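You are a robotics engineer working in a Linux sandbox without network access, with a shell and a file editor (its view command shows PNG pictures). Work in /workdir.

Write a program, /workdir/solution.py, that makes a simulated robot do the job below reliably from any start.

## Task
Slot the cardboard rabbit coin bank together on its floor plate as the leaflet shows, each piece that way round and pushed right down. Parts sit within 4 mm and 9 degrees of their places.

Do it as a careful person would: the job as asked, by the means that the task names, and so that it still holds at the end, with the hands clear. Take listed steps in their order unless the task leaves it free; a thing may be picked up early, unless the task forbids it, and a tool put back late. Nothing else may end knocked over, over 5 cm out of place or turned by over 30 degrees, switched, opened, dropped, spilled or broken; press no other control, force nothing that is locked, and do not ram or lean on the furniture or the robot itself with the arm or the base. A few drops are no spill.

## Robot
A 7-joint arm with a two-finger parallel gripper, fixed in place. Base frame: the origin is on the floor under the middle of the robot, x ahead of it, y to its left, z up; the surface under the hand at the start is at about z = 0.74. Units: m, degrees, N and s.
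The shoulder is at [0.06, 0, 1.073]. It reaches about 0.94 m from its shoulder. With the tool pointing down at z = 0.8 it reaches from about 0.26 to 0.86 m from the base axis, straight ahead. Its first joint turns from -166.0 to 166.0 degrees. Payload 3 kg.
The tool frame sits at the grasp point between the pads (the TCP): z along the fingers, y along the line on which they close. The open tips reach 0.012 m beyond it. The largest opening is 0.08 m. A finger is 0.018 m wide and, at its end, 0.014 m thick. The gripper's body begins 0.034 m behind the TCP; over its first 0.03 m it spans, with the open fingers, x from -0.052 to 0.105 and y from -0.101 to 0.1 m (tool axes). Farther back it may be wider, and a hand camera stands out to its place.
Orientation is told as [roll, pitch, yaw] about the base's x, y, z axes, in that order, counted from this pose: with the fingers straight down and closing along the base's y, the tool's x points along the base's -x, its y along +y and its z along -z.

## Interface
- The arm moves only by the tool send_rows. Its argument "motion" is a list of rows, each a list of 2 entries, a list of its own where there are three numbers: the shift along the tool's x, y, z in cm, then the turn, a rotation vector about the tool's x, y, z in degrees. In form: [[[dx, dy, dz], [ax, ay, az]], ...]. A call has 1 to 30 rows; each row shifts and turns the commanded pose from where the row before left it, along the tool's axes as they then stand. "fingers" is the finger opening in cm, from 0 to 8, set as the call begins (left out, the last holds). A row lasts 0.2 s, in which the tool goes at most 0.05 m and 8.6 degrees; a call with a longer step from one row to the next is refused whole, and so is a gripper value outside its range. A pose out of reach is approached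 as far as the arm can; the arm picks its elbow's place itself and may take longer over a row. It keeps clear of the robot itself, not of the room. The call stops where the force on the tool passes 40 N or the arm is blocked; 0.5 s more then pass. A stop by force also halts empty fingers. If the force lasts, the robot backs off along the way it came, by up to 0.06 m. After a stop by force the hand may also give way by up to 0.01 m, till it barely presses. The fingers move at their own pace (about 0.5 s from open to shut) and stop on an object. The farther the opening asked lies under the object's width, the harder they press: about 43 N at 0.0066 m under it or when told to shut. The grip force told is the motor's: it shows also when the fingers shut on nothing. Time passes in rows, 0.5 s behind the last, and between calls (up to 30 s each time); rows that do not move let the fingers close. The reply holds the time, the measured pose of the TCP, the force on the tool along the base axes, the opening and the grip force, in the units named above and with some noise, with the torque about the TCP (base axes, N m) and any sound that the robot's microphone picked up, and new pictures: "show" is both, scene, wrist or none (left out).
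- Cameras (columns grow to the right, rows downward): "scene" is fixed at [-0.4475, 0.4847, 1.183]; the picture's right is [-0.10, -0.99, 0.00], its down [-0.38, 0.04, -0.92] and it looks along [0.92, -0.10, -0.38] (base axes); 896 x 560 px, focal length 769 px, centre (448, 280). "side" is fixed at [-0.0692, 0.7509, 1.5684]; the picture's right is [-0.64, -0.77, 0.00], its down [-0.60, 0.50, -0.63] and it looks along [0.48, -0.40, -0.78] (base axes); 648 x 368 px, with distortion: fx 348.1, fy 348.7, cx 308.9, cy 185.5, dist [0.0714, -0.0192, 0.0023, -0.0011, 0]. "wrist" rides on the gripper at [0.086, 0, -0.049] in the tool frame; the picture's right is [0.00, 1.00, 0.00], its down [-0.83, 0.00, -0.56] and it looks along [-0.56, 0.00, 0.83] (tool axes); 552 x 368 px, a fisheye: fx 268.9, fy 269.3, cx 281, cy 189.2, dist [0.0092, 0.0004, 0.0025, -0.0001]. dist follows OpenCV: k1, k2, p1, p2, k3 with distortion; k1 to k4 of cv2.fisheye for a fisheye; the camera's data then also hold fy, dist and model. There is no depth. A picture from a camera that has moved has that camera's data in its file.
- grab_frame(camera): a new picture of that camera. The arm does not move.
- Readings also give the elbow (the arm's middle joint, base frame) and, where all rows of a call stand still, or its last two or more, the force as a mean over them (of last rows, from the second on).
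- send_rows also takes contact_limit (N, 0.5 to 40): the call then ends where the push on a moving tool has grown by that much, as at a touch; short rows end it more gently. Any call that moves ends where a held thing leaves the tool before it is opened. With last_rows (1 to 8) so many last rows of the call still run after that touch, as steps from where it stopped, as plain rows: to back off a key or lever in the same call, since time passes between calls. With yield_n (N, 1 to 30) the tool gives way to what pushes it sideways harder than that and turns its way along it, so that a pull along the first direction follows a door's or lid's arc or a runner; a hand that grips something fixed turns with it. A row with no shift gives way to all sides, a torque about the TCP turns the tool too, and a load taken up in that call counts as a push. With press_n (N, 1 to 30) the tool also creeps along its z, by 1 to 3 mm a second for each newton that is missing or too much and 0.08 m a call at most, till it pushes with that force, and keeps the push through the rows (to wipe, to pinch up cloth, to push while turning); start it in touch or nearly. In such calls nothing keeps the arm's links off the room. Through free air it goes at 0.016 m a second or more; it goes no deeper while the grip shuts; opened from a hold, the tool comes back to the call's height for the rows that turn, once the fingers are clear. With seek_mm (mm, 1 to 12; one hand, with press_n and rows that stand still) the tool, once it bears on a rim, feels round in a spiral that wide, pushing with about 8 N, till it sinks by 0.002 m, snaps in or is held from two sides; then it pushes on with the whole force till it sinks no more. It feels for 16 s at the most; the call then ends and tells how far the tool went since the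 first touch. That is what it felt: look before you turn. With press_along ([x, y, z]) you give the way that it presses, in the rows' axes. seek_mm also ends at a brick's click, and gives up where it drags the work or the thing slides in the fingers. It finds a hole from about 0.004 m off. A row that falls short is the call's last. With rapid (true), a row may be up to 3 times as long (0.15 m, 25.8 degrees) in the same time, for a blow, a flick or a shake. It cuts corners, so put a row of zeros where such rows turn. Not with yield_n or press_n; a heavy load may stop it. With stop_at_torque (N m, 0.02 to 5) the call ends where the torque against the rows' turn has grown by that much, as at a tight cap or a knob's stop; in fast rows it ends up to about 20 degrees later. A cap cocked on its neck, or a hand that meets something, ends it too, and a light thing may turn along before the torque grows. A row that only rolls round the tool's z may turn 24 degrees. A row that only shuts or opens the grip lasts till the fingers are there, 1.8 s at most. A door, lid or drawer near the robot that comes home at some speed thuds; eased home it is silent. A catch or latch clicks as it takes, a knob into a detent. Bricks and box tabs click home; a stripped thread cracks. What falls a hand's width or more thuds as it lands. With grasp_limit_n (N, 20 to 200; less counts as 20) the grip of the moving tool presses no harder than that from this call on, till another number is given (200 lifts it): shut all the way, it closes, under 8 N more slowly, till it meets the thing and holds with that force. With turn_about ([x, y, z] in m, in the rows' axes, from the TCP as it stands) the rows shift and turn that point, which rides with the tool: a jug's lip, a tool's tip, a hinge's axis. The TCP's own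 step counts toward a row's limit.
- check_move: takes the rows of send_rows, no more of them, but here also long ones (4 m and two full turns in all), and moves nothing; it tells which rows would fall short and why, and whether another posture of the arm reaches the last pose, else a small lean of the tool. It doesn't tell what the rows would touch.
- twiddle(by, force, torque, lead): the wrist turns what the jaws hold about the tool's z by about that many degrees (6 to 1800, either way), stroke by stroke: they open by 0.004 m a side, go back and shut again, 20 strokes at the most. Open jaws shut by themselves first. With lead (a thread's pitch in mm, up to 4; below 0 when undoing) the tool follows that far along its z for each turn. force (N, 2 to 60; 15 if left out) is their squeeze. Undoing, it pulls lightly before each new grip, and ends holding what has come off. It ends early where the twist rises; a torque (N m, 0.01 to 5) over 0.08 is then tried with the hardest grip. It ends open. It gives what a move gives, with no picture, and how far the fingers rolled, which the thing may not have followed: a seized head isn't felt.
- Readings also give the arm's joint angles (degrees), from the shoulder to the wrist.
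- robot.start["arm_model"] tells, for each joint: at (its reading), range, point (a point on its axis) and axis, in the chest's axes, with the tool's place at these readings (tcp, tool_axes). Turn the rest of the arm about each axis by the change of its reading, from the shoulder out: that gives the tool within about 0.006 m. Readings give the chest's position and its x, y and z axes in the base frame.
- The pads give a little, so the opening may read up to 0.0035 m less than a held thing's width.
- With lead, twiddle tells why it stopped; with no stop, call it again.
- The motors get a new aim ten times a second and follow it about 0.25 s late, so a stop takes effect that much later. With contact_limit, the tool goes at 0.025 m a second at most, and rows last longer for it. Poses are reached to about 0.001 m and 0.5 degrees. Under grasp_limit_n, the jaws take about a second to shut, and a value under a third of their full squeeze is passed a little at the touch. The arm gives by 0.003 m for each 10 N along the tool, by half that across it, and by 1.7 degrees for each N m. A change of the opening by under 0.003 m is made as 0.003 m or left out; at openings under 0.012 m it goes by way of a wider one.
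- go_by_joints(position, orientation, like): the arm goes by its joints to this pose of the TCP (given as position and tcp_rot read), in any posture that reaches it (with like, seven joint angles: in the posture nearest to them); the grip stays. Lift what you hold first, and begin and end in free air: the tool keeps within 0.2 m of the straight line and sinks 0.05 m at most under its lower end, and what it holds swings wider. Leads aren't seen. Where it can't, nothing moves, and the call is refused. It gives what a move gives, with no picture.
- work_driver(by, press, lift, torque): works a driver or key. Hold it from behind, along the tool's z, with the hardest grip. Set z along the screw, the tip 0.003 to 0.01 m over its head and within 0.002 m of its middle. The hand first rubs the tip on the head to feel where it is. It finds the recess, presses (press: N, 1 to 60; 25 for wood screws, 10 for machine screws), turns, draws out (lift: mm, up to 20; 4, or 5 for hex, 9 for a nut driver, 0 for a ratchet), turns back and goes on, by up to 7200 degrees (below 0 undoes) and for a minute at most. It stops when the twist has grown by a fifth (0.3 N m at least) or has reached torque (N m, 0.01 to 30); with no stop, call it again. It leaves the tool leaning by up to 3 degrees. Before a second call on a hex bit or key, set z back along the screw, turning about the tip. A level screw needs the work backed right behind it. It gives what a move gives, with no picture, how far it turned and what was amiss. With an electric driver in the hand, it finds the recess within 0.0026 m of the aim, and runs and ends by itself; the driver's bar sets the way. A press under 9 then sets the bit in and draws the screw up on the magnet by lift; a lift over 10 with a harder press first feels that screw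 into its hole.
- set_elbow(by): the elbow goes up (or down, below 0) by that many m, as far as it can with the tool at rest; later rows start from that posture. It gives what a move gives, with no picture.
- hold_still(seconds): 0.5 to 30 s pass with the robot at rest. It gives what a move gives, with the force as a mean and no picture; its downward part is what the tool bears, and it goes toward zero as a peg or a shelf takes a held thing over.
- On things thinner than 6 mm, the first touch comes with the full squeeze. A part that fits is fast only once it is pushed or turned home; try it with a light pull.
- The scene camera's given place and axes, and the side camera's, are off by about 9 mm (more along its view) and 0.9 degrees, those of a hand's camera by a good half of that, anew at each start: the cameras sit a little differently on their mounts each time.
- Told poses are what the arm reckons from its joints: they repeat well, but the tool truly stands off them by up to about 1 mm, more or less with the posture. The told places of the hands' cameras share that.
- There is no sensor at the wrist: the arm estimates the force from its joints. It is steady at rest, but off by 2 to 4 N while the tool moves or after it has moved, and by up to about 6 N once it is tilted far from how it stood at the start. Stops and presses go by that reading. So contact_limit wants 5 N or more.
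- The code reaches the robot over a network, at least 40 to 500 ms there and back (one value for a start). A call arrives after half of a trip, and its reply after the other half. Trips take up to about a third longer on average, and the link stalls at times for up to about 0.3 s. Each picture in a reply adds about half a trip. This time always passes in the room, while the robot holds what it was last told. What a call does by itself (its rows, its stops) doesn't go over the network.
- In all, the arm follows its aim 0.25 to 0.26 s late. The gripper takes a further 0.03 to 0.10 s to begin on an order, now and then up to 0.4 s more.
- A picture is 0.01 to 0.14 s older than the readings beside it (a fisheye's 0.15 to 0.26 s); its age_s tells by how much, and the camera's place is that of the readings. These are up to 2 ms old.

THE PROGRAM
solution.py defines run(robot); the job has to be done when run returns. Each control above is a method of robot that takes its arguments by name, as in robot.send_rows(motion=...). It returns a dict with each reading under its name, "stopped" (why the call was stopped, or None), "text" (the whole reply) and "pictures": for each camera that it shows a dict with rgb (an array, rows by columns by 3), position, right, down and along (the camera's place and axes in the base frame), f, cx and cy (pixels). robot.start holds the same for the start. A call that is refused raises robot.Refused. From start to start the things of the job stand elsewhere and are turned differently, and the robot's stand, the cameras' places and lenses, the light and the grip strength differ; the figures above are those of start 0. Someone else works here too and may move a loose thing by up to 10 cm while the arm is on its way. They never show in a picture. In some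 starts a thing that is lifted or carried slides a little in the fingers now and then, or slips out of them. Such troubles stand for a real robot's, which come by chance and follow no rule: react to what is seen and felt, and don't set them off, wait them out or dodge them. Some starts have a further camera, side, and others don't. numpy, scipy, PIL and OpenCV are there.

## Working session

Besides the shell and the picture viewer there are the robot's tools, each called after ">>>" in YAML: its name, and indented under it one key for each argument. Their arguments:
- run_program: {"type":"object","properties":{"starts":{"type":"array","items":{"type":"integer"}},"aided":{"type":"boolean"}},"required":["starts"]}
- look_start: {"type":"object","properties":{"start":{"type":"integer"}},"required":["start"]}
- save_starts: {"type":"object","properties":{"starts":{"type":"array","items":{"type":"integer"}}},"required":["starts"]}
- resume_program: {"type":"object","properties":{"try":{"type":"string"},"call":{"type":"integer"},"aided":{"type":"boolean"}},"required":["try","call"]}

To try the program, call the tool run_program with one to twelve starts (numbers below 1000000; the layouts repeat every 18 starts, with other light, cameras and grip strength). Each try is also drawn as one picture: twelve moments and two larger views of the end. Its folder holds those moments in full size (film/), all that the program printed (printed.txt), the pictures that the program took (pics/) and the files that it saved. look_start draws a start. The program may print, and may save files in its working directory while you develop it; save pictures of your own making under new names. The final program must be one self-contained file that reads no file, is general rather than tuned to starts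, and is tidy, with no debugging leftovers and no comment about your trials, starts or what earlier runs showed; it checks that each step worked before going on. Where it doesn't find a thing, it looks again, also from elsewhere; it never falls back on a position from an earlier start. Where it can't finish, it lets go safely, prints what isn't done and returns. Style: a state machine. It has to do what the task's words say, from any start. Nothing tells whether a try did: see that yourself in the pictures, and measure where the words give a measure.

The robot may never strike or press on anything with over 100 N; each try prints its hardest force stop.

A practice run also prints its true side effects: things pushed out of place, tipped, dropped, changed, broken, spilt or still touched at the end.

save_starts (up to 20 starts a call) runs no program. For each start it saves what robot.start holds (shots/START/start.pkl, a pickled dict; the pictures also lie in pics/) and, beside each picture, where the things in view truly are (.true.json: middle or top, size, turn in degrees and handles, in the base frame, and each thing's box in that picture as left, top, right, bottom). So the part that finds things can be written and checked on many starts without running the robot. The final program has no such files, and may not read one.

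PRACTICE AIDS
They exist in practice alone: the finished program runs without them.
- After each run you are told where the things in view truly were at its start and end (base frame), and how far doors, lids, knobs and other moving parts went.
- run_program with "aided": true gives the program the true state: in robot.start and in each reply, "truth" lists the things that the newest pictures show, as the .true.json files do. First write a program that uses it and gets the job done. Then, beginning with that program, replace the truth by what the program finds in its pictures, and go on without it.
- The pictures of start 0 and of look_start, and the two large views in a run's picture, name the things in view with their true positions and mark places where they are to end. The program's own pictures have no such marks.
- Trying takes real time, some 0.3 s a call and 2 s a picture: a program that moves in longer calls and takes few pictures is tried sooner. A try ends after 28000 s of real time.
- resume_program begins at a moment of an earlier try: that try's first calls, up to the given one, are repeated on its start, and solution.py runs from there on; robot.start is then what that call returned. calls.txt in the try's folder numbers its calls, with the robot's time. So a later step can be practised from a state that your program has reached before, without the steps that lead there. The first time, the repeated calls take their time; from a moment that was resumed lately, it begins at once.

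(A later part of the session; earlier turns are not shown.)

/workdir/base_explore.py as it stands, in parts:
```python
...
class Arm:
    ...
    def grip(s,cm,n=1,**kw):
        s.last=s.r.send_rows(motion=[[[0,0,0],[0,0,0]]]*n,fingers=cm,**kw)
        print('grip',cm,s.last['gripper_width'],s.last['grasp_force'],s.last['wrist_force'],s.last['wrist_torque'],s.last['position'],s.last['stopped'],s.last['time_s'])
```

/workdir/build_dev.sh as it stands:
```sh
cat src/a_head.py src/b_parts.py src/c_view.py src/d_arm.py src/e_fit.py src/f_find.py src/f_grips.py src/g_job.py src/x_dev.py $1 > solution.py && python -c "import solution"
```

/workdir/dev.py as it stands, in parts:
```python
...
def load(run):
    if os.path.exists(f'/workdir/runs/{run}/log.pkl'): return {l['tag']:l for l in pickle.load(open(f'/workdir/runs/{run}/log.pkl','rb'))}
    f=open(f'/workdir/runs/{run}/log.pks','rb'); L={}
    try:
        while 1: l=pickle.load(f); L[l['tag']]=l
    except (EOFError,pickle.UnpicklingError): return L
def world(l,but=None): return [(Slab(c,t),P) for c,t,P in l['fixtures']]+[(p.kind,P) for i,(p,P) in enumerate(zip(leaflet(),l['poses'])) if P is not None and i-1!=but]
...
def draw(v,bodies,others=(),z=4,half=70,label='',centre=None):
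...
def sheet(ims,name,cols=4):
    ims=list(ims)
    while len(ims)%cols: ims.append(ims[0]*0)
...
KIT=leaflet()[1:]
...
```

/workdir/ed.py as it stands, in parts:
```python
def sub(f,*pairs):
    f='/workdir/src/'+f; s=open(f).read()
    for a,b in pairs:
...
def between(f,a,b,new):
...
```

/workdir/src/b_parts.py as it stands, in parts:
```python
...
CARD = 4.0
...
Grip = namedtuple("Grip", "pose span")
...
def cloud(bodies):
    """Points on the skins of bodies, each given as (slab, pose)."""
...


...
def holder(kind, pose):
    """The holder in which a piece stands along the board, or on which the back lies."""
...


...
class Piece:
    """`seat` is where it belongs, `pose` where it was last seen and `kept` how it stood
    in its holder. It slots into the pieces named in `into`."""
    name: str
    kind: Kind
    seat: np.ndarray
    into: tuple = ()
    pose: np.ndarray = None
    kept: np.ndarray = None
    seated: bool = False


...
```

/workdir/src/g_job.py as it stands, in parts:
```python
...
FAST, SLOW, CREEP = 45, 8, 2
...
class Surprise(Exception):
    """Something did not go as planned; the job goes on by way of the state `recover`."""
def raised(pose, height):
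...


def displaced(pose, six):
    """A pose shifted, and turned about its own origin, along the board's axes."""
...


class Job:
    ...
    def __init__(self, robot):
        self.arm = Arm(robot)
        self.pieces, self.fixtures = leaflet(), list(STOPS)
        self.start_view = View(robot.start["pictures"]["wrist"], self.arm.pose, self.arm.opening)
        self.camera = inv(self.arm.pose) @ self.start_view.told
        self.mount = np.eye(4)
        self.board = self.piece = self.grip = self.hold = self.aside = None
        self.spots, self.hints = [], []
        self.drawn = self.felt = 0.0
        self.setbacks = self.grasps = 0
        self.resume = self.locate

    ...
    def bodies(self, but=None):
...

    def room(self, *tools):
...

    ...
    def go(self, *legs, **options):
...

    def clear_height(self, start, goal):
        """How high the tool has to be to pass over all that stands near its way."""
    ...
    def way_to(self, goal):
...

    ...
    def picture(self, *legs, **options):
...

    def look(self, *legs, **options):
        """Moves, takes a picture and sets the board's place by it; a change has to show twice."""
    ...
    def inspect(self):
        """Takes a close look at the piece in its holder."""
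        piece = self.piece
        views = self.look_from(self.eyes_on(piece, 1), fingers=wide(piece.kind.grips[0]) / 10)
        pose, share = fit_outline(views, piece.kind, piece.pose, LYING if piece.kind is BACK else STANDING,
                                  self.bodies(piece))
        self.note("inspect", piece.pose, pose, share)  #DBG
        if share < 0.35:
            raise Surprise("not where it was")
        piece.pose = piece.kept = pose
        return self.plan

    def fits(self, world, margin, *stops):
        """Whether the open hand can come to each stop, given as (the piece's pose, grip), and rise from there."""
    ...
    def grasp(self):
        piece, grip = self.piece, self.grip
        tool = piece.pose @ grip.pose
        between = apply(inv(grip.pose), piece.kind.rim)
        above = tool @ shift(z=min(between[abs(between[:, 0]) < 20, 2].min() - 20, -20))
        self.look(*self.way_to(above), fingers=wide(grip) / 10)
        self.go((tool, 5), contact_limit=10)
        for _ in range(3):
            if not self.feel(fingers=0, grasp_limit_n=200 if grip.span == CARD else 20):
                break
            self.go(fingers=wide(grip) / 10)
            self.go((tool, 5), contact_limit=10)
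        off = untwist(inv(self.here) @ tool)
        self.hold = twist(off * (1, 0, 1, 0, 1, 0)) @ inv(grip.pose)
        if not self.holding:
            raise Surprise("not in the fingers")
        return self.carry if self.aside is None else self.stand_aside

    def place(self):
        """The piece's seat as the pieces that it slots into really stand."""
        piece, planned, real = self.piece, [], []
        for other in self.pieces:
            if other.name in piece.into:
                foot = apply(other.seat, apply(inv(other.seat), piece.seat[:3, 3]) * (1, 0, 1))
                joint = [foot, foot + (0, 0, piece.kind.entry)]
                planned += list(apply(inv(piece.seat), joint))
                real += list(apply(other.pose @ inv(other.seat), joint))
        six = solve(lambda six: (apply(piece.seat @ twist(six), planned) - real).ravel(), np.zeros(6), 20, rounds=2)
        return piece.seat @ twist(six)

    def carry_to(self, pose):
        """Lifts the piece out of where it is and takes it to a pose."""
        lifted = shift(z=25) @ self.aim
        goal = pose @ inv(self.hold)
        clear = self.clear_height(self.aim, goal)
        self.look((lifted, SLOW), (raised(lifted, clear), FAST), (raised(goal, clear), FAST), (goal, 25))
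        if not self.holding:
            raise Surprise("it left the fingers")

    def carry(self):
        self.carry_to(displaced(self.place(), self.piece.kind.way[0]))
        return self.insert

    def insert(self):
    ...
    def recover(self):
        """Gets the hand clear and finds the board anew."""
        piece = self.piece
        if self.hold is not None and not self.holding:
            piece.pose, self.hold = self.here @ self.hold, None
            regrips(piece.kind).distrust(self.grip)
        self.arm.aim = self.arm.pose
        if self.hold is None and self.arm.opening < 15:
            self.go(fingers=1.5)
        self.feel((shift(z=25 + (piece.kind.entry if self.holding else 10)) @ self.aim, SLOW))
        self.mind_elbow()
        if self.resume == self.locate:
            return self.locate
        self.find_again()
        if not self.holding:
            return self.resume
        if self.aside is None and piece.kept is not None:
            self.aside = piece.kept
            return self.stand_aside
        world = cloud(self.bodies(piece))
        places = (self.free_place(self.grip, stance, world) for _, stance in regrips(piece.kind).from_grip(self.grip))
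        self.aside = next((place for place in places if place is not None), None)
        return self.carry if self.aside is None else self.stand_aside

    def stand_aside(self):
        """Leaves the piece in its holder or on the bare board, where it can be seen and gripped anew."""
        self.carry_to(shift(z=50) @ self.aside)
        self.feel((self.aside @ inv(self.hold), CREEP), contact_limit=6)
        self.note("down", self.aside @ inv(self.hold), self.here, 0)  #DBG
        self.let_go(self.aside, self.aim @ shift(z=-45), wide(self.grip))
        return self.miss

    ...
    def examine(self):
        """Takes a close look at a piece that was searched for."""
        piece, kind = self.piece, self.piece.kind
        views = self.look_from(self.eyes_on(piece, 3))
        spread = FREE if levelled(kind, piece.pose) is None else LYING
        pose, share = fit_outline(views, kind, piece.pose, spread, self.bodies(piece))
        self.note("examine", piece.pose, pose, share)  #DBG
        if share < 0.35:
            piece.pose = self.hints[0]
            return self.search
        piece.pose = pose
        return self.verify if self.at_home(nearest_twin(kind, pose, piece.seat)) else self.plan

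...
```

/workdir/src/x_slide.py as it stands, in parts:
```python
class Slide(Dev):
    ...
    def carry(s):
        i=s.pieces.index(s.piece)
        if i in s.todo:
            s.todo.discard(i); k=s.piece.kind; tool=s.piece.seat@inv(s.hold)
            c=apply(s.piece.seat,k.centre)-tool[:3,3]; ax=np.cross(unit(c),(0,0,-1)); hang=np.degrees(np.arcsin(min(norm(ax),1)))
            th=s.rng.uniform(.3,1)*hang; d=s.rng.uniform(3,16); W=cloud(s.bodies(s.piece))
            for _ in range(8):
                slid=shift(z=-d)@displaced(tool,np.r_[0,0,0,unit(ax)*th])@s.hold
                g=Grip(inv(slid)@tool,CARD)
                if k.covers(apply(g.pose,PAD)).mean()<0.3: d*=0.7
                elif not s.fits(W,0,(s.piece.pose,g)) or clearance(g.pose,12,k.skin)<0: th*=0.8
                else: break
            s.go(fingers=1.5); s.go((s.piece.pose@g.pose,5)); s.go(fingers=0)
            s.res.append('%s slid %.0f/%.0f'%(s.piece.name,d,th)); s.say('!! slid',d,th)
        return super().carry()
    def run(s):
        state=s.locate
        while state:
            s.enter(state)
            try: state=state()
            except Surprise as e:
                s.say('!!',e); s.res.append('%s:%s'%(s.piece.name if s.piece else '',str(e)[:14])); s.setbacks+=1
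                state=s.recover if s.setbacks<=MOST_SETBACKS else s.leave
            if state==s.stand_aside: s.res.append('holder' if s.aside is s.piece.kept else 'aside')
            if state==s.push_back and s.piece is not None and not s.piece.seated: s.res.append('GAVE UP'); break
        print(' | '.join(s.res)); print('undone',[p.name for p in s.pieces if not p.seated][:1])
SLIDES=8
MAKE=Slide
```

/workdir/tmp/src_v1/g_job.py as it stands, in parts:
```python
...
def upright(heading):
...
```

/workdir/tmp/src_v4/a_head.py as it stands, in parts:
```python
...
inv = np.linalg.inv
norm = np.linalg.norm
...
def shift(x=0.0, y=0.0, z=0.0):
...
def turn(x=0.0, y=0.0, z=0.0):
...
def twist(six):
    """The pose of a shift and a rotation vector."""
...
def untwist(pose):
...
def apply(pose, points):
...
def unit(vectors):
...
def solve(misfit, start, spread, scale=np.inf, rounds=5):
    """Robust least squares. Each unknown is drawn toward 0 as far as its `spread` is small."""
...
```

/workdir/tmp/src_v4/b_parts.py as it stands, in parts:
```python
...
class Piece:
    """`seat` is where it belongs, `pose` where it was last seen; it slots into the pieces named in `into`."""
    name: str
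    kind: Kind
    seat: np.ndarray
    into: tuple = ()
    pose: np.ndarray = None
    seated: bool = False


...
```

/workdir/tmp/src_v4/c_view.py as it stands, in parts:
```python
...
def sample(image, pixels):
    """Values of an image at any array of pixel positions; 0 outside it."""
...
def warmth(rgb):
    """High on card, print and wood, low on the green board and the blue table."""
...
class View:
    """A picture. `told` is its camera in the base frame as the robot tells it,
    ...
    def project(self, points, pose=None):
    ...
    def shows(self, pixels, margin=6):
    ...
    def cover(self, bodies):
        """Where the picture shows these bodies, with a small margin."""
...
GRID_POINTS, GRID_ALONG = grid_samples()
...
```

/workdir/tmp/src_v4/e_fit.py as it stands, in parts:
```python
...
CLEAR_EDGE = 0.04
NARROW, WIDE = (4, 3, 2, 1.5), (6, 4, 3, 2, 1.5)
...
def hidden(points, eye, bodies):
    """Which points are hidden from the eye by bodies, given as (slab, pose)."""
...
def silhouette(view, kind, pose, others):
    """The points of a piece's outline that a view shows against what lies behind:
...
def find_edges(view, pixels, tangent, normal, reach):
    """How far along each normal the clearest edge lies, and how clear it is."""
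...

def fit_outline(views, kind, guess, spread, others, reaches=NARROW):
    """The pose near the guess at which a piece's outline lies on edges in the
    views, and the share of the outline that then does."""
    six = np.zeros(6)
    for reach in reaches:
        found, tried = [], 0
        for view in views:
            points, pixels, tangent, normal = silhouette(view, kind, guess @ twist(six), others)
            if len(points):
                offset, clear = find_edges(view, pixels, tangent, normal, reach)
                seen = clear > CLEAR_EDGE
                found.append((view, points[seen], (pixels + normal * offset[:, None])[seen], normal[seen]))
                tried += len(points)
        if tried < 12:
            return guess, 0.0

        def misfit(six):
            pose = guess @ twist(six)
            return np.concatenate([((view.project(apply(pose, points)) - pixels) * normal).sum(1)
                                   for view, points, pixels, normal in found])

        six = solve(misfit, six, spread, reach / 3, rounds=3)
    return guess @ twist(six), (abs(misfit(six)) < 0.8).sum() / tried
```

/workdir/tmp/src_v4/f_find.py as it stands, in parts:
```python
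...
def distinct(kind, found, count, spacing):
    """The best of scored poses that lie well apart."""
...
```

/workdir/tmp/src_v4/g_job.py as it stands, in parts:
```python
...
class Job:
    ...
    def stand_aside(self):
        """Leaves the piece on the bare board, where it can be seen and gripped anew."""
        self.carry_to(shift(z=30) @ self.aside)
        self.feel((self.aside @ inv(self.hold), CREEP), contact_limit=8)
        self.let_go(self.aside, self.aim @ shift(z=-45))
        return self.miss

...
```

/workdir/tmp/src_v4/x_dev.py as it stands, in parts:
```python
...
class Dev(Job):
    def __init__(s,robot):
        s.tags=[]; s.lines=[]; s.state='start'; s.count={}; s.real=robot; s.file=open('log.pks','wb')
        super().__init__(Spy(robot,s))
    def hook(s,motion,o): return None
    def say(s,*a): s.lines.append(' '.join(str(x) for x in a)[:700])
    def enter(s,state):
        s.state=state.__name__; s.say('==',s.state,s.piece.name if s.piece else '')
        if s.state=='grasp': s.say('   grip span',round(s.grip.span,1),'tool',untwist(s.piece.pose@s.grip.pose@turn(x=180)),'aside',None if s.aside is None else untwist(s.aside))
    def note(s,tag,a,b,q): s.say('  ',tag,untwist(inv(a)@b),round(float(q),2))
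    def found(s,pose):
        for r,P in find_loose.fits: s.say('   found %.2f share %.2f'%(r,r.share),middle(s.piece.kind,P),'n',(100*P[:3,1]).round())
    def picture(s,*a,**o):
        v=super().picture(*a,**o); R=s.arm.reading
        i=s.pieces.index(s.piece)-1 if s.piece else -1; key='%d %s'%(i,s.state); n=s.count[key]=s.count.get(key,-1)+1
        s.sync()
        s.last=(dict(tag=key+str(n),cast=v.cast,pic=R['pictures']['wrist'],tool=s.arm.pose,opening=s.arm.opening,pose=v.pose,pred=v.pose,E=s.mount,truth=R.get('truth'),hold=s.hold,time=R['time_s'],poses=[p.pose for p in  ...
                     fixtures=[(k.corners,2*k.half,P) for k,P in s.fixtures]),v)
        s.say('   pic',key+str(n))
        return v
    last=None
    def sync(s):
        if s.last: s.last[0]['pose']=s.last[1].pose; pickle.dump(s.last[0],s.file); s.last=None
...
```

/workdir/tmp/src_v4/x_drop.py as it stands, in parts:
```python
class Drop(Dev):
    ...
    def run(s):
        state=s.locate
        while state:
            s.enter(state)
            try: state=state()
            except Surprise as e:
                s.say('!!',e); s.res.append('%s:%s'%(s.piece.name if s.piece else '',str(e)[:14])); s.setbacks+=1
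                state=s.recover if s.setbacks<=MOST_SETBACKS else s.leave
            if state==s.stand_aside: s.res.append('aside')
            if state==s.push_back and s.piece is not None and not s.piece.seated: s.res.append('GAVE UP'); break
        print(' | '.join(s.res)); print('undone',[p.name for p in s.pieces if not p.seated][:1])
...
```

View /workdir/v/scenes.png

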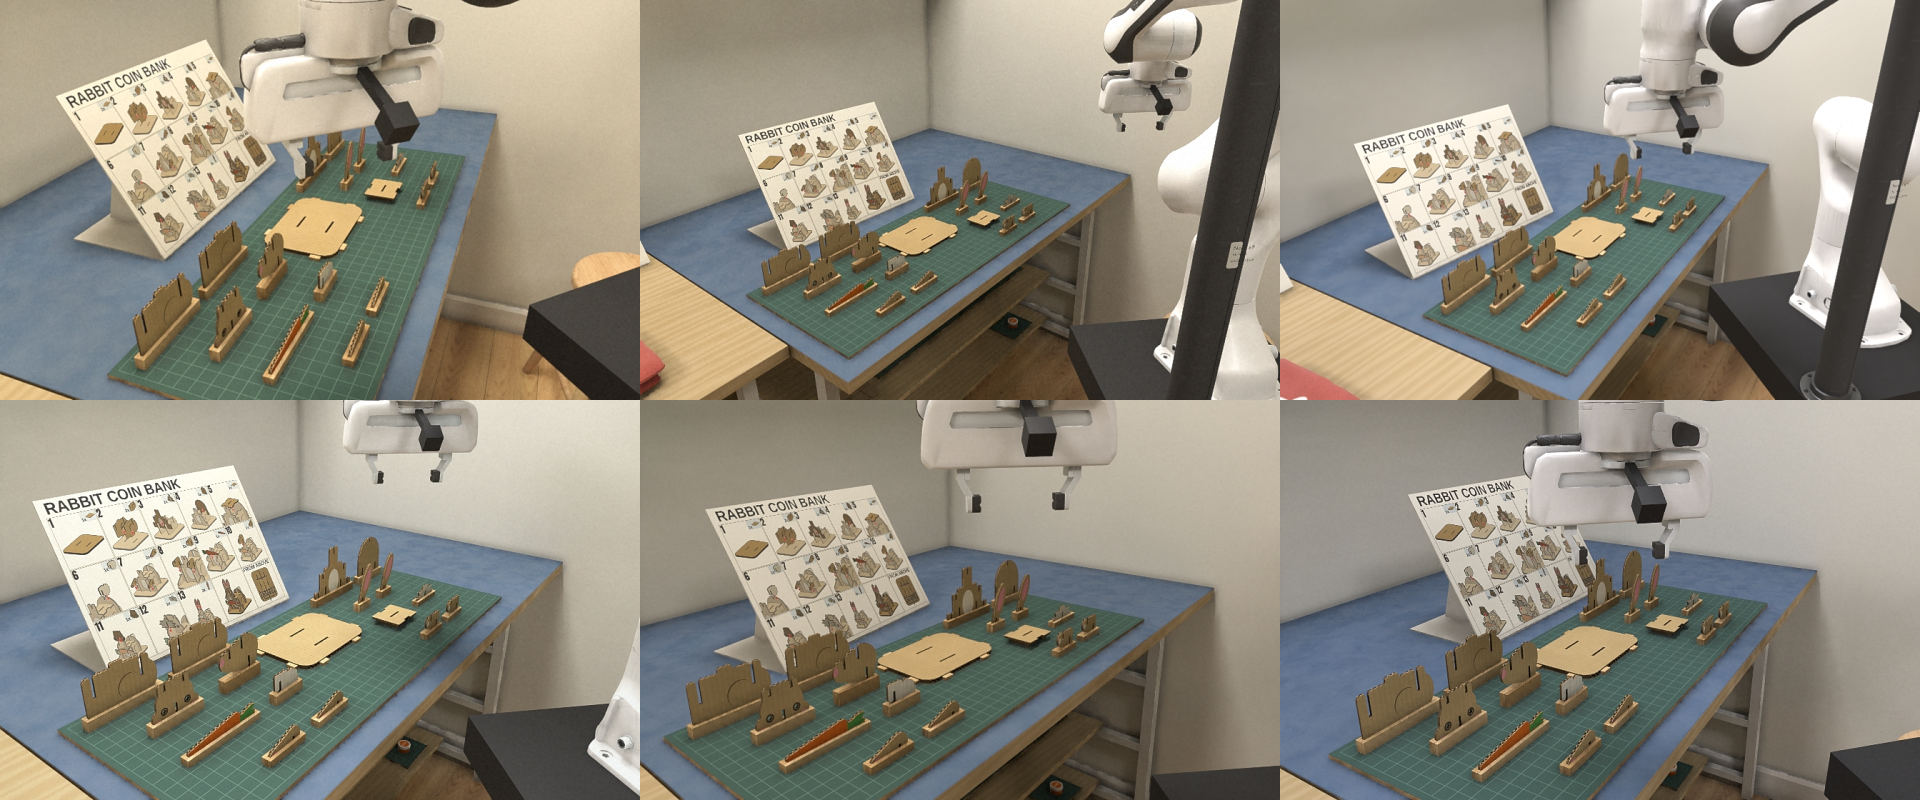

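```bash
cd /workdir && python - <<'E'
from ed import *
sub('b_parts.py',
('''    """`seat` is where it belongs, `pose` where it was last seen and `kept` how it stood
    in its holder. It slots into the pieces named in `into`."""''',
 '''    """`seat` is where it belongs, `pose` where it was last seen; it slots into the pieces named in `into`."""'''),
('''    kept: np.ndarray = None
''',''))
between('e_fit.py','def fit_outline(',None,'''def outline_edges(view, kind, pose, others, reach):
    """The points of a piece's outline that have an edge near them, its pixels and normals, and how many were tried."""
    points, pixels, tangent, normal = silhouette(view, kind, pose, others)
    if not len(points):
        return points, pixels, normal, 0
    offset, clear = find_edges(view, pixels, tangent, normal, reach)
    seen = clear > CLEAR_EDGE
    return points[seen], (pixels + normal * offset[:, None])[seen], normal[seen], len(points)


def fit_outline(views, kind, guess, spread, others, reaches=NARROW):
    """The pose near the guess at which a piece's outline lies on edges in the
    views, and the share of the outline that then does."""
    six = np.zeros(6)
    for reach in reaches:
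        found = [(view, *outline_edges(view, kind, guess @ twist(six), others, reach)) for view in views]
        tried = sum(edges[-1] for edges in found)
        if tried < 12:
            return guess, 0.0

        def misfit(six):
            pose = guess @ twist(six)
            return np.concatenate([((view.project(apply(pose, points)) - pixels) * normal).sum(1)
                                   for view, points, pixels, normal, _ in found])

        six = solve(misfit, six, spread, reach / 3, rounds=3)
    return guess @ twist(six), (abs(misfit(six)) < 0.8).sum() / tried


# ---------------------------------------------------------------- a piece in the fingers

def likeness(before, after, kind, hold):
    """How alike the flutes in a held piece's edge look in two views of the hand's camera, posed in the tool's frame."""
    eye = apply(inv(hold), before.pose[:3, 3])
    shown = (unit(eye - kind.rim) * kind.outward).sum(1) > 0.2
    shown &= ~hidden(apply(hold, kind.rim + 0.7 * kind.outward), before.pose[:3, 3], [(kind, hold)])
    shown &= before.shows(before.project(apply(hold, kind.rim)))
    walls = (kind.rim[shown] + np.arange(-2, 3)[:, None, None] * kind.along[shown] / 2
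             + np.array([(0, y, 0) for y in (-1, 0, 1)])[:, None, None])
    pixels = before.project(apply(hold, walls))
    first, second = (np.diff(sample(view.rgb.sum(2) ** 0.5, pixels), axis=1).ravel() for view in (before, after))
    return unit(first) @ unit(second)


def register(view, bodies, reach=32):
    """Mends the pose of a fixed camera's view by the pieces and holders that it shows."""
    board = np.zeros_like(view.green)
    cv2.fillConvexPoly(board, cv2.convexHull(np.int32(view.project(GRID_POINTS))), 1)
    warm, covered = warmth(view.rgb), view.cover(bodies)
    view.board_warmth = np.median(warm[board > covered]) + 0.1
    warm = np.pad(np.clip((warm - view.board_warmth) / 0.25, 0, 1) - 0.5, reach)
    score = cv2.matchTemplate(warm, covered - board * (1 - covered), cv2.TM_CCORR)
    right, down = np.degrees((np.array(cv2.minMaxLoc(score)[3]) - reach) / view.focal)
    start, six = view.pose, np.array([0, 0, 0, down, -right, 0])
    pieces = [body for body in bodies if isinstance(body[0], Kind)]
    for reach in WIDE:
        view.pose = start @ twist(six)
        found = [(pose, *outline_edges(view, kind, pose, bodies, reach)) for kind, pose in pieces]

        def misfit(six):
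            return np.concatenate([((view.project(apply(pose, points), start @ twist(six)) - pixels) * normal).sum(1)
                                   for pose, points, pixels, normal, _ in found])

        six = solve(misfit, six, (6, 6, 10, 0.6, 0.6, 0.6), reach / 3, rounds=3)
    view.pose = start @ twist(six)
    view.note = (six, (abs(misfit(six)) < 0.8).sum() / sum(f[-1] for f in found), len(misfit(six)))  #DBG


def find_hold(views, empty, kind, hold):
    """How a piece sits that has slid or turned between the pads, and the share of its outline that bears that out.
    The views are posed in the tool's frame; `empty` shows the same without the piece."""
    holds = np.array([shift(x, 0, z) @ turn(y=angle) @ hold
                      for x, z, angle in product(range(-12, 13, 3), range(-3, 31, 3), range(-88, 89, 4))])
    score = 0
    for view in views:
        new = np.clip(norm(np.log(view.rgb / empty.rgb), axis=2) / 0.35, 0, 1) - 0.5
        new = cv2.GaussianBlur(new * (1 - view.fingers), (0, 0), 1)
        for points, weight in ((kind.inside, 1), (kind.ring, -1)):
            placed = np.einsum("nij,pj->npi", holds[:, :3, :3], points) + holds[:, None, :3, 3]
            score = score + weight * sample(new, view.project(placed)).mean(1)
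    spread = (abs(hold[:3, :3].T) @ np.array([(2, 0.3, 2), (0.3, 3, 0.3)]).T).T.ravel()
    guesses = distinct(kind, [(score[best], holds[best]) for best in np.argsort(-score)[:200]], 6, 4)
    return max((fit_outline(views, kind, guess, spread, []) for _, guess in guesses), key=lambda fit: fit[1])
''')
sub('g_job.py',
('piece.pose = piece.kept = pose','piece.pose = pose'),
('''        if self.aside is None and piece.kept is not None:
            self.aside = piece.kept
            return self.stand_aside
''',''),
('''Leaves the piece in its holder or on the bare board''','''Leaves the piece on the bare board'''),
('self.carry_to(shift(z=50) @ self.aside)','self.carry_to(shift(z=35) @ self.aside)'),
('self.board = self.piece = self.grip = self.hold = self.aside = None','self.board = self.piece = self.grip = self.hold = self.held = self.aside = None'),
('''            raise Surprise("not in the fingers")
''','''            raise Surprise("not in the fingers")
        self.held = self.in_hand(self.picture())
'''),
('''    def place(self):''','''    def in_hand(self, view):
        view = copy(view)
        view.pose = self.camera @ self.mount
        return view

    def place(self):'''),
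('''        """Lifts the piece out of where it is and takes it to a pose."""''',
 '''        """Lifts the piece out of where it is and takes it to a pose; tells whether it still sits as it did."""'''),
('''        self.look((lifted, SLOW), (raised(lifted, clear), FAST), (raised(goal, clear), FAST), (goal, 25))
        if not self.holding:
            raise Surprise("it left the fingers")

    def carry(self):
        self.carry_to(displaced(self.place(), self.piece.kind.way[0]))
        return self.insert
''','''        view = self.look((lifted, SLOW), (raised(lifted, clear), FAST), (raised(goal, clear), FAST), (goal, 25))
        if not self.holding:
            raise Surprise("it left the fingers")
        alike = likeness(self.held, self.in_hand(view), self.piece.kind, self.hold)
        self.note("alike", self.hold, self.hold, alike)  #DBG
        return alike > 0.7

    def carry(self):
        return self.insert if self.carry_to(displaced(self.place(), self.piece.kind.way[0])) else self.measure

    def scene(self, *legs):
        self.go(*legs, show="scene")
        view = View(self.arm.reading["pictures"]["scene"], self.arm.pose, self.arm.opening, 1)
        view.pose = inv(self.board) @ view.told
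        return view

    def showing(self):
        """Two tool poses, half a turn apart, in which the fixed camera sees the held piece well."""
        view = View(self.arm.robot.start["pictures"]["scene"], self.arm.pose, self.arm.opening, 1)
        view.pose = inv(self.board) @ view.told
        options = []
        for x, y, askew in product(range(-300, 301, 100), (-170, -100), (60, 120)):
            away = (x, y, 150) - view.pose[:3, 3]
            tools = [shift(x, y) @ upright(np.degrees(np.arctan2(away[1], away[0])) + askew + half) for half in (0, 180)]
            tools = [shift(z=self.clear_height(tools[0], tools[0]) + 20) @ tool for tool in tools]
            if view.shows(view.project(tools[0][:3, 3] - (0, 0, 40)), 90):
                options.append((norm(away) + tools[0][2, 3], tools))
        options.sort(key=lambda option: option[0])
        return next((tools for _, tools in options if self.room(*tools, shift(z=140) @ tools[0]) > 8), None)

    def measure(self):
        """Shows the piece to the fixed camera from both sides, to find how it now sits in the fingers."""
        piece, tools, views = self.piece, self.showing(), []
        if tools is None:
            raise Surprise("no place to show it")
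        empty = self.scene(*self.way_to(shift(z=140) @ tools[0]))
        register(empty, self.bodies(piece))
        for tool in tools:
            self.scene((tool, 30))
            views.append(View(self.arm.reading["pictures"]["scene"], empty.told @ inv(empty.pose) @ self.here, self.arm.opening, 1))
            views[-1].pose, views[-1].board_warmth = inv(self.here) @ empty.pose, empty.board_warmth
        hold, share = find_hold(views, empty, piece.kind, self.hold)
        self.measured(empty, hold, share)  #DBG
        if share < 0.3:
            raise Surprise("not seen in the fingers")
        self.hold, self.grip = hold, Grip(inv(hold), self.grip.span)
        self.held = self.in_hand(self.picture())
        return self.carry if self.fits(cloud(self.bodies(piece)), -3, (piece.seat, self.grip)) else self.recover
'''))
sub('x_dev.py',
('''    last=None
''','''    def scene(s,*a):
        v=super().scene(*a); R=s.arm.reading
        i=s.pieces.index(s.piece)-1; key='%d scene'%i; n=s.count[key]=s.count.get(key,-1)+1; s.sync()
        pickle.dump(dict(tag=key+str(n),cast=1,pic=R['pictures']['scene'],tool=s.arm.pose,here=s.here,opening=s.arm.opening,pose=v.pose,hold=s.hold,slid=s.slid,truth=R.get('truth'),poses=[p.pose for p in s.pieces],
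                     fixtures=[(k.corners,2*k.half,P) for k,P in s.fixtures]),s.file)
        return v
    slid=None
    def measured(s,empty,hold,share): s.say('   measured',untwist(hold@inv(s.hold)),'share %.2f'%share,'camera',empty.note[0],'%.2f'%empty.note[1],empty.note[2],'' if s.slid is None else 'err %s'%untwist(hold@inv(s.slid)))
    last=None
'''))
sub('x_slide.py',
("""            s.res.append('%s slid""","""            s.slid=inv(g.pose)
            s.res.append('%s slid"""),
("""        i=s.pieces.index(s.piece)
        if i in""","""        i=s.pieces.index(s.piece); s.slid=None
        if i in"""),
("s.res.append('holder' if s.aside is s.piece.kept else 'aside')","s.res.append('aside')"),
("""    def run(s):""","""    def measure(s):
        if s.slid is None or not CHEAT: return super().measure()
        try: super().measure()
        except Surprise as e: s.say('!!',e)
        s.hold=s.slid; s.grip=Grip(inv(s.hold),CARD); s.held=s.in_hand(s.picture())
        return s.carry if s.fits(cloud(s.bodies(s.piece)),-3,(s.piece.seat,s.grip)) else s.recover
    def run(s):"""),
("SLIDES=8","SLIDES=9; CHEAT=True"))
E
sh build_dev.sh src/x_slide.py
```

```text
(no output)
```

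>>> run_program:
  starts: [308,316,328,348]
  aided: true

```text
start 308: the program ran to its end; ended at 1757 s after 508 calls; force stops 0; side effects: none; picture: runs/028_start308/film.png
truly, at the start (base frame, m): rabbit flank middle [0.412, 0.597, 0.789], turned -45.0 degrees; rabbit flank middle [0.309, 0.699, 0.789], turned -45.0 degrees; rabbit chest middle [0.67, 0.339, 0.804], turned -45.0 degrees; rabbit rump middle [0.769, 0.24, 0.797], turned -45.0 degrees; hind foot middle [0.256, 0.413, 0.763], turned -45.0 degrees; hind foot middle [0.185, 0.484, 0.763], turned -45.0 degrees; rabbit tail middle [0.313, 0.469, 0.771], turned -45.0 degrees; front paw middle [0.482, 0.187, 0.768], turned -45.0 degrees; front paw middle [0.546, 0.123, 0.768], turned -45.0 degrees; rabbit carrot middle [0.221, 0.561, 0.763], turned -45.0 degrees; rabbit muzzle middle [0.358, 0.537, 0.788], turned -45.0 degrees; rabbit face middle [0.27, 0.625, 0.783], turned -45.0 degrees; whisker piece middle [0.631, 0.151, 0.765], turned -45.0 degrees; rabbit ear middle [0.613, 0.282, 0.793], turned -45.0 degrees; rabbit ear middle [0.673, 0.222, 0.793], turned -45.0 degrees; slotted rabbit back middle [0.542, 0.24, 0.759], turned -45.0 degrees
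truly, at the end (base frame, m): rabbit flank middle [0.506, 0.428, 0.788], turned -45.0 degrees; rabbit flank middle [0.468, 0.39, 0.788], turned -45.0 degrees; rabbit chest middle [0.455, 0.44, 0.81], turned -135.0 degrees; rabbit rump middle [0.51, 0.386, 0.803], turned -135.0 degrees; hind foot middle [0.48, 0.486, 0.769], turned -40.0 degrees; hind foot middle [0.408, 0.414, 0.769], turned -44.0 degrees; rabbit tail middle [0.521, 0.375, 0.829], turned -45.0 degrees; front paw middle [0.471, 0.477, 0.802], turned -45.0 degrees; front paw middle [0.419, 0.424, 0.802], turned -45.0 degrees; rabbit carrot middle [0.437, 0.456, 0.812], turned 45.0 degrees; rabbit muzzle middle [0.442, 0.454, 0.849], turned -45.0 degrees; rabbit face middle [0.444, 0.45, 0.87], turned -135.0 degrees; whisker piece middle [0.426, 0.469, 0.853], turned -131.0 degrees; rabbit ear middle [0.458, 0.456, 0.916], turned -45.0 degrees; rabbit ear middle [0.435, 0.434, 0.915], turned -45.0 degrees; slotted rabbit back middle [0.482, 0.413, 0.823], turned 135.0 degrees
near flank slid 9/7 | chest slid 10/0 | rump slid 9/0 | tail slid 4/12 | far foot slid 1/16 | near foot slid 1/11 | far paw slid 12/55 | carrot slid 2/19 | far ear:not seen in th | aside | aside | near ear slid 7/3
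undone []
drawn 0.0 probes 0 t 1756.7

start 316: the program ran to its end; ended at 1588 s after 482 calls; force stops 0; side effects: none; picture: runs/028_start316/film.png
truly, at the start (base frame, m): rabbit flank middle [0.376, 0.632, 0.789], turned -45.0 degrees; rabbit flank middle [0.274, 0.735, 0.789], turned -45.0 degrees; rabbit chest middle [0.634, 0.374, 0.804], turned -45.0 degrees; rabbit rump middle [0.733, 0.275, 0.797], turned -45.0 degrees; hind foot middle [0.221, 0.448, 0.763], turned -45.0 degrees; hind foot middle [0.15, 0.519, 0.763], turned -45.0 degrees; rabbit tail middle [0.277, 0.505, 0.771], turned -45.0 degrees; front paw middle [0.447, 0.222, 0.768], turned -45.0 degrees; front paw middle [0.511, 0.158, 0.768], turned -45.0 degrees; rabbit carrot middle [0.185, 0.597, 0.763], turned -45.0 degrees; rabbit muzzle middle [0.323, 0.572, 0.788], turned -45.0 degrees; rabbit face middle [0.235, 0.66, 0.783], turned -45.0 degrees; whisker piece middle [0.595, 0.187, 0.765], turned -45.0 degrees; rabbit ear middle [0.578, 0.318, 0.793], turned -45.0 degrees; rabbit ear middle [0.638, 0.257, 0.793], turned -45.0 degrees; slotted rabbit back middle [0.507, 0.275, 0.759], turned -45.0 degrees
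truly, at the end (base frame, m): rabbit flank middle [0.473, 0.462, 0.788], turned -45.0 degrees; rabbit flank middle [0.435, 0.424, 0.788], turned -45.0 degrees; rabbit chest middle [0.423, 0.474, 0.81], turned -135.0 degrees; rabbit rump middle [0.477, 0.42, 0.803], turned -135.0 degrees; hind foot middle [0.448, 0.521, 0.769], turned -44.0 degrees; hind foot middle [0.375, 0.448, 0.769], turned -44.0 degrees; rabbit tail middle [0.488, 0.409, 0.829], turned -45.0 degrees; front paw middle [0.438, 0.511, 0.802], turned -45.0 degrees; front paw middle [0.386, 0.459, 0.802], turned -45.0 degrees; rabbit carrot middle [0.405, 0.49, 0.812], turned 45.0 degrees; rabbit muzzle middle [0.41, 0.488, 0.849], turned -47.0 degrees; rabbit face middle [0.412, 0.485, 0.87], turned -134.0 degrees; whisker piece middle [0.395, 0.504, 0.854], turned -137.0 degrees; rabbit ear middle [0.426, 0.492, 0.916], turned -44.0 degrees; rabbit ear middle [0.404, 0.469, 0.915], turned -44.0 degrees; slotted rabbit back middle [0.45, 0.448, 0.823], turned 135.0 degrees
near flank slid 11/5 | rump slid 8/0 | tail slid 4/11 | far foot slid 1/9 | far paw slid 8/25 | near paw slid 15/46 | near paw:it left the fi | aside | aside | carrot slid 1/28 | aside | face slid 6/39 | near ear slid 14/4
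undone []
drawn 0.0 probes 14 t 1587.5

start 328: the program ran to its end; ended at 1517 s after 447 calls; force stops 0; side effects: none; picture: runs/028_start328/film.png
truly, at the start (base frame, m): rabbit flank middle [0.447, 0.703, 0.789], turned -45.0 degrees; rabbit flank middle [0.344, 0.805, 0.789], turned -45.0 degrees; rabbit chest middle [0.705, 0.445, 0.804], turned -45.0 degrees; rabbit rump middle [0.804, 0.346, 0.797], turned -45.0 degrees; hind foot middle [0.291, 0.519, 0.763], turned -45.0 degrees; hind foot middle [0.221, 0.59, 0.763], turned -45.0 degrees; rabbit tail middle [0.348, 0.575, 0.771], turned -45.0 degrees; front paw middle [0.518, 0.293, 0.768], turned -45.0 degrees; front paw middle [0.581, 0.229, 0.768], turned -45.0 degrees; rabbit carrot middle [0.256, 0.667, 0.763], turned -45.0 degrees; rabbit muzzle middle [0.394, 0.643, 0.788], turned -45.0 degrees; rabbit face middle [0.305, 0.731, 0.783], turned -45.0 degrees; whisker piece middle [0.666, 0.257, 0.765], turned -45.0 degrees; rabbit ear middle [0.648, 0.388, 0.793], turned -45.0 degrees; rabbit ear middle [0.708, 0.328, 0.793], turned -45.0 degrees; slotted rabbit back middle [0.578, 0.346, 0.759], turned -45.0 degrees
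truly, at the end (base frame, m): rabbit flank middle [0.51, 0.503, 0.788], turned -45.0 degrees; rabbit flank middle [0.472, 0.465, 0.788], turned -45.0 degrees; rabbit chest middle [0.46, 0.515, 0.81], turned -135.0 degrees; rabbit rump middle [0.514, 0.461, 0.803], turned -135.0 degrees; hind foot middle [0.486, 0.563, 0.769], turned -45.0 degrees; hind foot middle [0.412, 0.49, 0.769], turned -45.0 degrees; rabbit tail middle [0.525, 0.45, 0.829], turned -45.0 degrees; front paw middle [0.476, 0.552, 0.802], turned -45.0 degrees; front paw middle [0.423, 0.5, 0.802], turned -45.0 degrees; rabbit carrot middle [0.442, 0.532, 0.812], turned 45.0 degrees; rabbit muzzle middle [0.446, 0.529, 0.849], turned -45.0 degrees; rabbit face middle [0.449, 0.526, 0.87], turned -138.0 degrees; whisker piece middle [0.369, 0.377, 0.749], turned -105.0 degrees; rabbit ear middle [0.616, 0.357, 0.793], turned -45.0 degrees; rabbit ear middle [0.676, 0.297, 0.793], turned -45.0 degrees; slotted rabbit back middle [0.487, 0.488, 0.823], turned 135.0 degrees
chest slid 7/0 | rump slid 6/0 | tail slid 4/12 | far foot slid 1/7 | near foot slid 1/15 | far paw slid 7/55 | face slid 5/19 | aside | aside | aside | aside | aside | aside | aside | aside | aside | aside | GAVE UP
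undone ['whiskers']
drawn 43.6 probes 0 t 1516.5

start 348: the program ran to its end; ended at 833 s after 224 calls; force stops 0; side effects: none; picture: runs/028_start348/film.png
truly, at the start (base frame, m): rabbit flank middle [0.447, 0.632, 0.789], turned -45.0 degrees; rabbit flank middle [0.344, 0.735, 0.789], turned -45.0 degrees; rabbit chest middle [0.705, 0.374, 0.804], turned -45.0 degrees; rabbit rump middle [0.804, 0.275, 0.797], turned -45.0 degrees; hind foot middle [0.291, 0.448, 0.763], turned -45.0 degrees; hind foot middle [0.221, 0.519, 0.763], turned -45.0 degrees; rabbit tail middle [0.348, 0.505, 0.771], turned -45.0 degrees; front paw middle [0.518, 0.222, 0.768], turned -45.0 degrees; front paw middle [0.581, 0.158, 0.768], turned -45.0 degrees; rabbit carrot middle [0.256, 0.597, 0.763], turned -45.0 degrees; rabbit muzzle middle [0.394, 0.572, 0.788], turned -45.0 degrees; rabbit face middle [0.305, 0.66, 0.783], turned -45.0 degrees; whisker piece middle [0.666, 0.187, 0.765], turned -45.0 degrees; rabbit ear middle [0.648, 0.318, 0.793], turned -45.0 degrees; rabbit ear middle [0.708, 0.258, 0.793], turned -45.0 degrees; slotted rabbit back middle [0.578, 0.275, 0.759], turned -45.0 degrees
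truly, at the end (base frame, m): rabbit flank middle [0.533, 0.47, 0.792], turned -48.0 degrees; rabbit flank middle [0.494, 0.433, 0.792], turned -49.0 degrees; rabbit chest middle [0.481, 0.488, 0.802], turned -137.0 degrees; rabbit rump middle [0.44, 0.441, 0.785], turned -112.0 degrees; hind foot middle [0.291, 0.448, 0.763], turned -45.0 degrees; hind foot middle [0.221, 0.519, 0.763], turned -45.0 degrees; rabbit tail middle [0.348, 0.505, 0.771], turned -45.0 degrees; front paw middle [0.518, 0.222, 0.768], turned -45.0 degrees; front paw middle [0.581, 0.158, 0.768], turned -45.0 degrees; rabbit carrot middle [0.256, 0.597, 0.763], turned -45.0 degrees; rabbit muzzle middle [0.394, 0.572, 0.788], turned -45.0 degrees; rabbit face middle [0.305, 0.66, 0.783], turned -45.0 degrees; whisker piece middle [0.666, 0.187, 0.765], turned -45.0 degrees; rabbit ear middle [0.648, 0.318, 0.793], turned -45.0 degrees; rabbit ear middle [0.708, 0.257, 0.793], turned -45.0 degrees; slotted rabbit back middle [0.578, 0.275, 0.759], turned -45.0 degrees
far flank slid 5/4 | far flank:blocked | aside | near flank slid 5/3 | near flank:stopped in row | chest slid 9/0 | rump slid 4/0 | rump:stopped in row | GAVE UP
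undone ['rump']
drawn 0.0 probes 6 t 833.1
```

```bash
cd /workdir && for r in 308 316 328 348; do echo "-- $r"; grep "^== carry\|alike\|measured\|!!" runs/028_start$r/log.txt | sed 's/\[[- 0.]*\] \([-0-9.]*\)$/\1/; s/  */ /g; s/camera \[[^]]*\]/cam/; s/\(\.[0-9]\)[0-9]\{5,\}/\1/g; s/measured \[[^]]*\]/M/;s/; the comm.*//' | awk '/== carry/{n=$3 $4; if(n!=p){printf "\n%s:",n; p=n}; next} {printf "%s",$0}' | sed 's/ alike/ a/g' | cut -c1-230; echo; done
```

```text
-- 308

farflank: a 0.92
nearflank:!! slid 9.4 6.7 a -0.04 M share 0.56 cam 0.62 1194 err [-0.4 0.1 2.1 0. -0.2 0.3] a 0.93
chest:!! slid 9.7 0.0 a -0.04 M share 0.75 cam 0.60 1163 err [ 0.1 0.3 1.8 0.1 0. -0.1] a 0.93
rump:!! slid 8.9 0.3 a 0.15 M share 0.84 cam 0.54 1025 err [-0.3 0.3 1.3 0.1 -0.1 0.2] a 0.94
back: a 0.41 M share 0.74 cam 0.50 851  a 0.47 M share 0.77 cam 0.51 857  a 0.35 M share 0.76 cam 0.50 845  a 0.41 M share 0.79 cam 0.51 854  a 0.58 M share 0.80 cam 0.50 845  a 0.34 M share 0.68 cam 0.52 869  a 0.45 M share 0.78 
tail:!! slid 4.0 12.4 a -0.19 M share 0.74 cam 0.60 973 err [-0.5 -0.2 0.6 -0. 1.2 0.1] a 0.92
farfoot:!! slid 1.0 16.1 a 0.4 M share 0.71 cam 0.59 971 err [-0.7 -0.2 0.9 -0. -0.6 0.1] a 0.9
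nearfoot:!! slid 1.1 11.3 a -0.03 M share 0.68 cam 0.58 953 err [-0.4 -0. 1.7 0. 2.4 0. ] a 0.87
farpaw:!! slid 12.2 54.7 a -0.0 M share 0.73 cam 0.56 872 err [-1.6 -0.3 0.3 0. 1.4 0.1] a 0.87
nearpaw: a 0.87
carrot:!! slid 2.0 18.7 a 0.16 M share 0.39 cam 0.51 806 err [ 9.5 0.3 5.8 -0.1 0.6 0.1] a 0.96
muzzle: a 0.85
face: a 0.89
whiskers: a 0.86
farear: a 0.37 M share 0.33 cam 0.57 748  a 0.13 M share 0.32 cam 0.56 750  a 0.18 M share 0.33 cam 0.56 748  a 0.15 M share 0.33 cam 0.57 754  a 0.23 M share 0.39 cam 0.56 745  a 0.14 M share 0.32 cam 0.56 750  a 0.27 M share 0.2
nearear:!! slid 7.3 3.4 a -0.08 M share 0.51 cam 0.55 721 err [-5. -0. -2.7 0. -0.9 0. ] a 0.72

-- 316

farflank: a 0.99
nearflank:!! slid 11.4 5.0 a 0.05 M share 0.42 cam 0.73 1479 err [0.1 0.1 0.7 0. 0.9 0.2] a 0.96
chest: a 0.88
rump:!! slid 8.4 0.2 a 0.03 M share 0.51 cam 0.69 1382 err [-0. 0. 7.8 -0. -0.2 -0.1] a 0.98
back: a 0.84
tail:!! slid 3.5 11.3 a -0.08 M share 0.61 cam 0.68 1215 err [ 0. -0.4 1.7 0. -1.2 0. ] a 0.89
farfoot:!! slid 1.1 9.1 a -0.02 M share 0.74 cam 0.68 1226 err [ 0. 0. 3.6 0. 0.3 -0. ] a 0.82
nearfoot: a -0.12 M share 0.53 cam 0.68 1200  a 0.84
farpaw:!! slid 8.3 25.3 a -0.03 M share 0.55 cam 0.65 1151 err [ 1.5 0. 1.3 0. -0.9 -0. ] a 0.93
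nearpaw:!! slid 14.8 45.7 a 0.08 call 22 {'show': 'scene'} t 618.2 F [-0.3, 0.6, 0.1] w 0.0 25.9 j [116.1, 3.6, -33.6, 125.3, 2.6, 51.6, -173.1] STOP stopped in row 19: the held thing left the tool!! stopped in row 19: the held th
carrot:!! slid 1.0 28.2 a 0.02 M share 0.35 cam 0.61 1094 err [ 9.4 0.1 21.8 0. 2. -0.1] a 0.9 a 0.98
muzzle: a 0.86
face:!! slid 5.7 38.8 a -0.05 M share 0.31 cam 0.59 954 err [ 6.9 -0.2 8.4 0.1 -14.5 -0. ] a 0.92
whiskers: a 0.83
farear: a 0.56 M share 0.46 cam 0.56 868  a 0.98
nearear:!! slid 14.4 4.4 a -0.03 M share 0.86 cam 0.60 887 err [ 0.9 0.1 -3.2 0. -0.4 0. ] a 0.96

-- 328

farflank: a 0.96
nearflank: a 0.86
chest:!! slid 7.2 0.0 a -0.06 M share 0.52 cam 0.75 1361 err [ 1. 0.2 0.4 0.1 -0.1 -0.2] a 0.9
rump:!! slid 5.9 0.3 a -0.07 M share 0.54 cam 0.75 1277 err [ 2.5 -0.2 1.2 -0.2 0.2 -0. ] a 0.9
back: a 0.65 M share 0.77 cam 0.75 1213  a 0.86
tail:!! slid 4.2 12.1 a -0.28 M share 0.79 cam 0.74 1147 err [-0.3 -0.1 -0.6 -0. -1.3 -0.1] a 0.86
farfoot:!! slid 1.2 7.0 a 0.32 M share 0.68 cam 0.72 1143 err [-0.5 0.3 0.4 0.1 0.1 -0.1] a 0.85
nearfoot:!! slid 1.1 15.3 a -0.07 M share 0.57 cam 0.72 1095 err [ 2.1 0.5 2.1 0.1 -0.9 -0.2] a 0.87
farpaw:!! slid 6.8 55.0 a 0.12 M share 0.50 cam 0.72 1066 err [ 1.8 -0.2 -0.6 0.1 -4.9 0.1] a 0.91
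nearpaw: a 0.88
carrot: a 0.95
muzzle: a 0.8
face:!! slid 4.7 19.4 a -0.01 M share 0.74 cam 0.65 883 err [-0.1 -0.1 -0.1 -0.1 0.4 -0.1] a 0.93
whiskers: a 0.68 M share 0.71 cam 0.62 844  a 0.84 a 0.83 a 0.92 a 0.84 a 0.79 a 0.83 a 0.83 a 0.84 a 0.81 a 0.82

-- 348

farflank:!! slid 4.9 4.3 a -0.02 M share 0.85 cam 0.69 1424 err [-0.7 -0.1 13.4 -0.2 -0.4 -0. ] a 0.87!! blocked a 0.87 a 0.99
nearflank:!! slid 4.5 3.3 call 21 {'show': 'wrist'} t 245.4 F [-0.2, 0.3, 0.7] w 0.0 30.9 j [19.9, 33.0, 25.2, 112.4, -21.6, 39.2, -76.7] STOP stopped in row 21: the held thing left the tool!! stopped in row 21: the held thing lef
chest:!! slid 9.0 0.3 a -0.01 M share 0.40 cam 0.62 1250 err [ 2.8 -0. 0.5 -0. -0.4 0.3] a 0.97
rump:!! slid 4.2 0.4 a -0.24 M share 0.58 cam 0.62 1226 err [ 0.4 0.3 -0.1 -0.1 -0.8 0.6] call 20 {'show': 'wrist'} t 453.2 F [2.2, 0.4, 1.4] w 0.0 34.8 j [72.4, 36.9, -39.7, 83.8, 19.7, 85.9, -15.3] STOP stopped in row 14: the he
```

```bash
cd /workdir && cat > t_show.py <<'E'
from dev import *
import sys
def case(run,i,n=0,L=None):
    L=L or load(run); k=KIT[i].kind; l=L['%d scene%d'%(i,3*n)]
    empty=View(l['pic'],l['tool'],l['opening'],1); empty.pose=l['pose']; empty.raw=l['pic']['rgb']; register(empty,world(l,i)); views=[]
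    for j in (1,2):
        m=L['%d scene%d'%(i,3*n+j)]
        v=View(m['pic'],empty.told@inv(empty.pose)@m['here'],m['opening'],1); v.pose=inv(m['here'])@empty.pose; v.board_warmth=empty.board_warmth; v.raw=m['pic']['rgb']; views.append(v)
    return k,empty,views,l
if __name__=='__main__':
    ims=[]
    for run,i in eval(sys.argv[1]):
        k,empty,views,l=case('028_start%d'%run,i); hold,share=find_hold(views,empty,k,l['hold']); t=l['hold'] if l['slid'] is None else l['slid']
        print(run,KIT[i].name,share,untwist(hold@inv(t)))
        for v in views:
            im=draw(v,[(k,hold)],z=4,half=45,label='%d %s'%(run,KIT[i].name)); c=v.project(apply(hold,k.rim.mean(0)))
            for q in v.project(apply(t,k.rim[::2])): cv2.circle(im,tuple(np.int32((q-c+45)*4)),1,(0,0,255),-1)
            ims.append(im)
    sheet(ims,'show.png',4)
E
python t_show.py "[(308,10),(316,10),(316,12),(308,15),(348,2),(328,8)]"
```

```text
308 carrot 0.39351851851851855 [ 9.47  0.31  5.77 -0.06  0.65  0.14]
316 carrot 0.35267857142857145 [ 9.42  0.12 21.84  0.02  2.04 -0.06]
316 face 0.30522088353413657 [  6.93  -0.18   8.42   0.09 -14.52  -0.03]
308 near ear 0.5077720207253886 [-5.02 -0.03 -2.72  0.01 -0.86  0.02]
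348 chest 0.3986135181975737 [ 2.76 -0.01  0.51 -0.05 -0.39  0.27]
328 far paw 0.4959349593495935 [ 1.77 -0.2  -0.59  0.05 -4.86  0.06]
```

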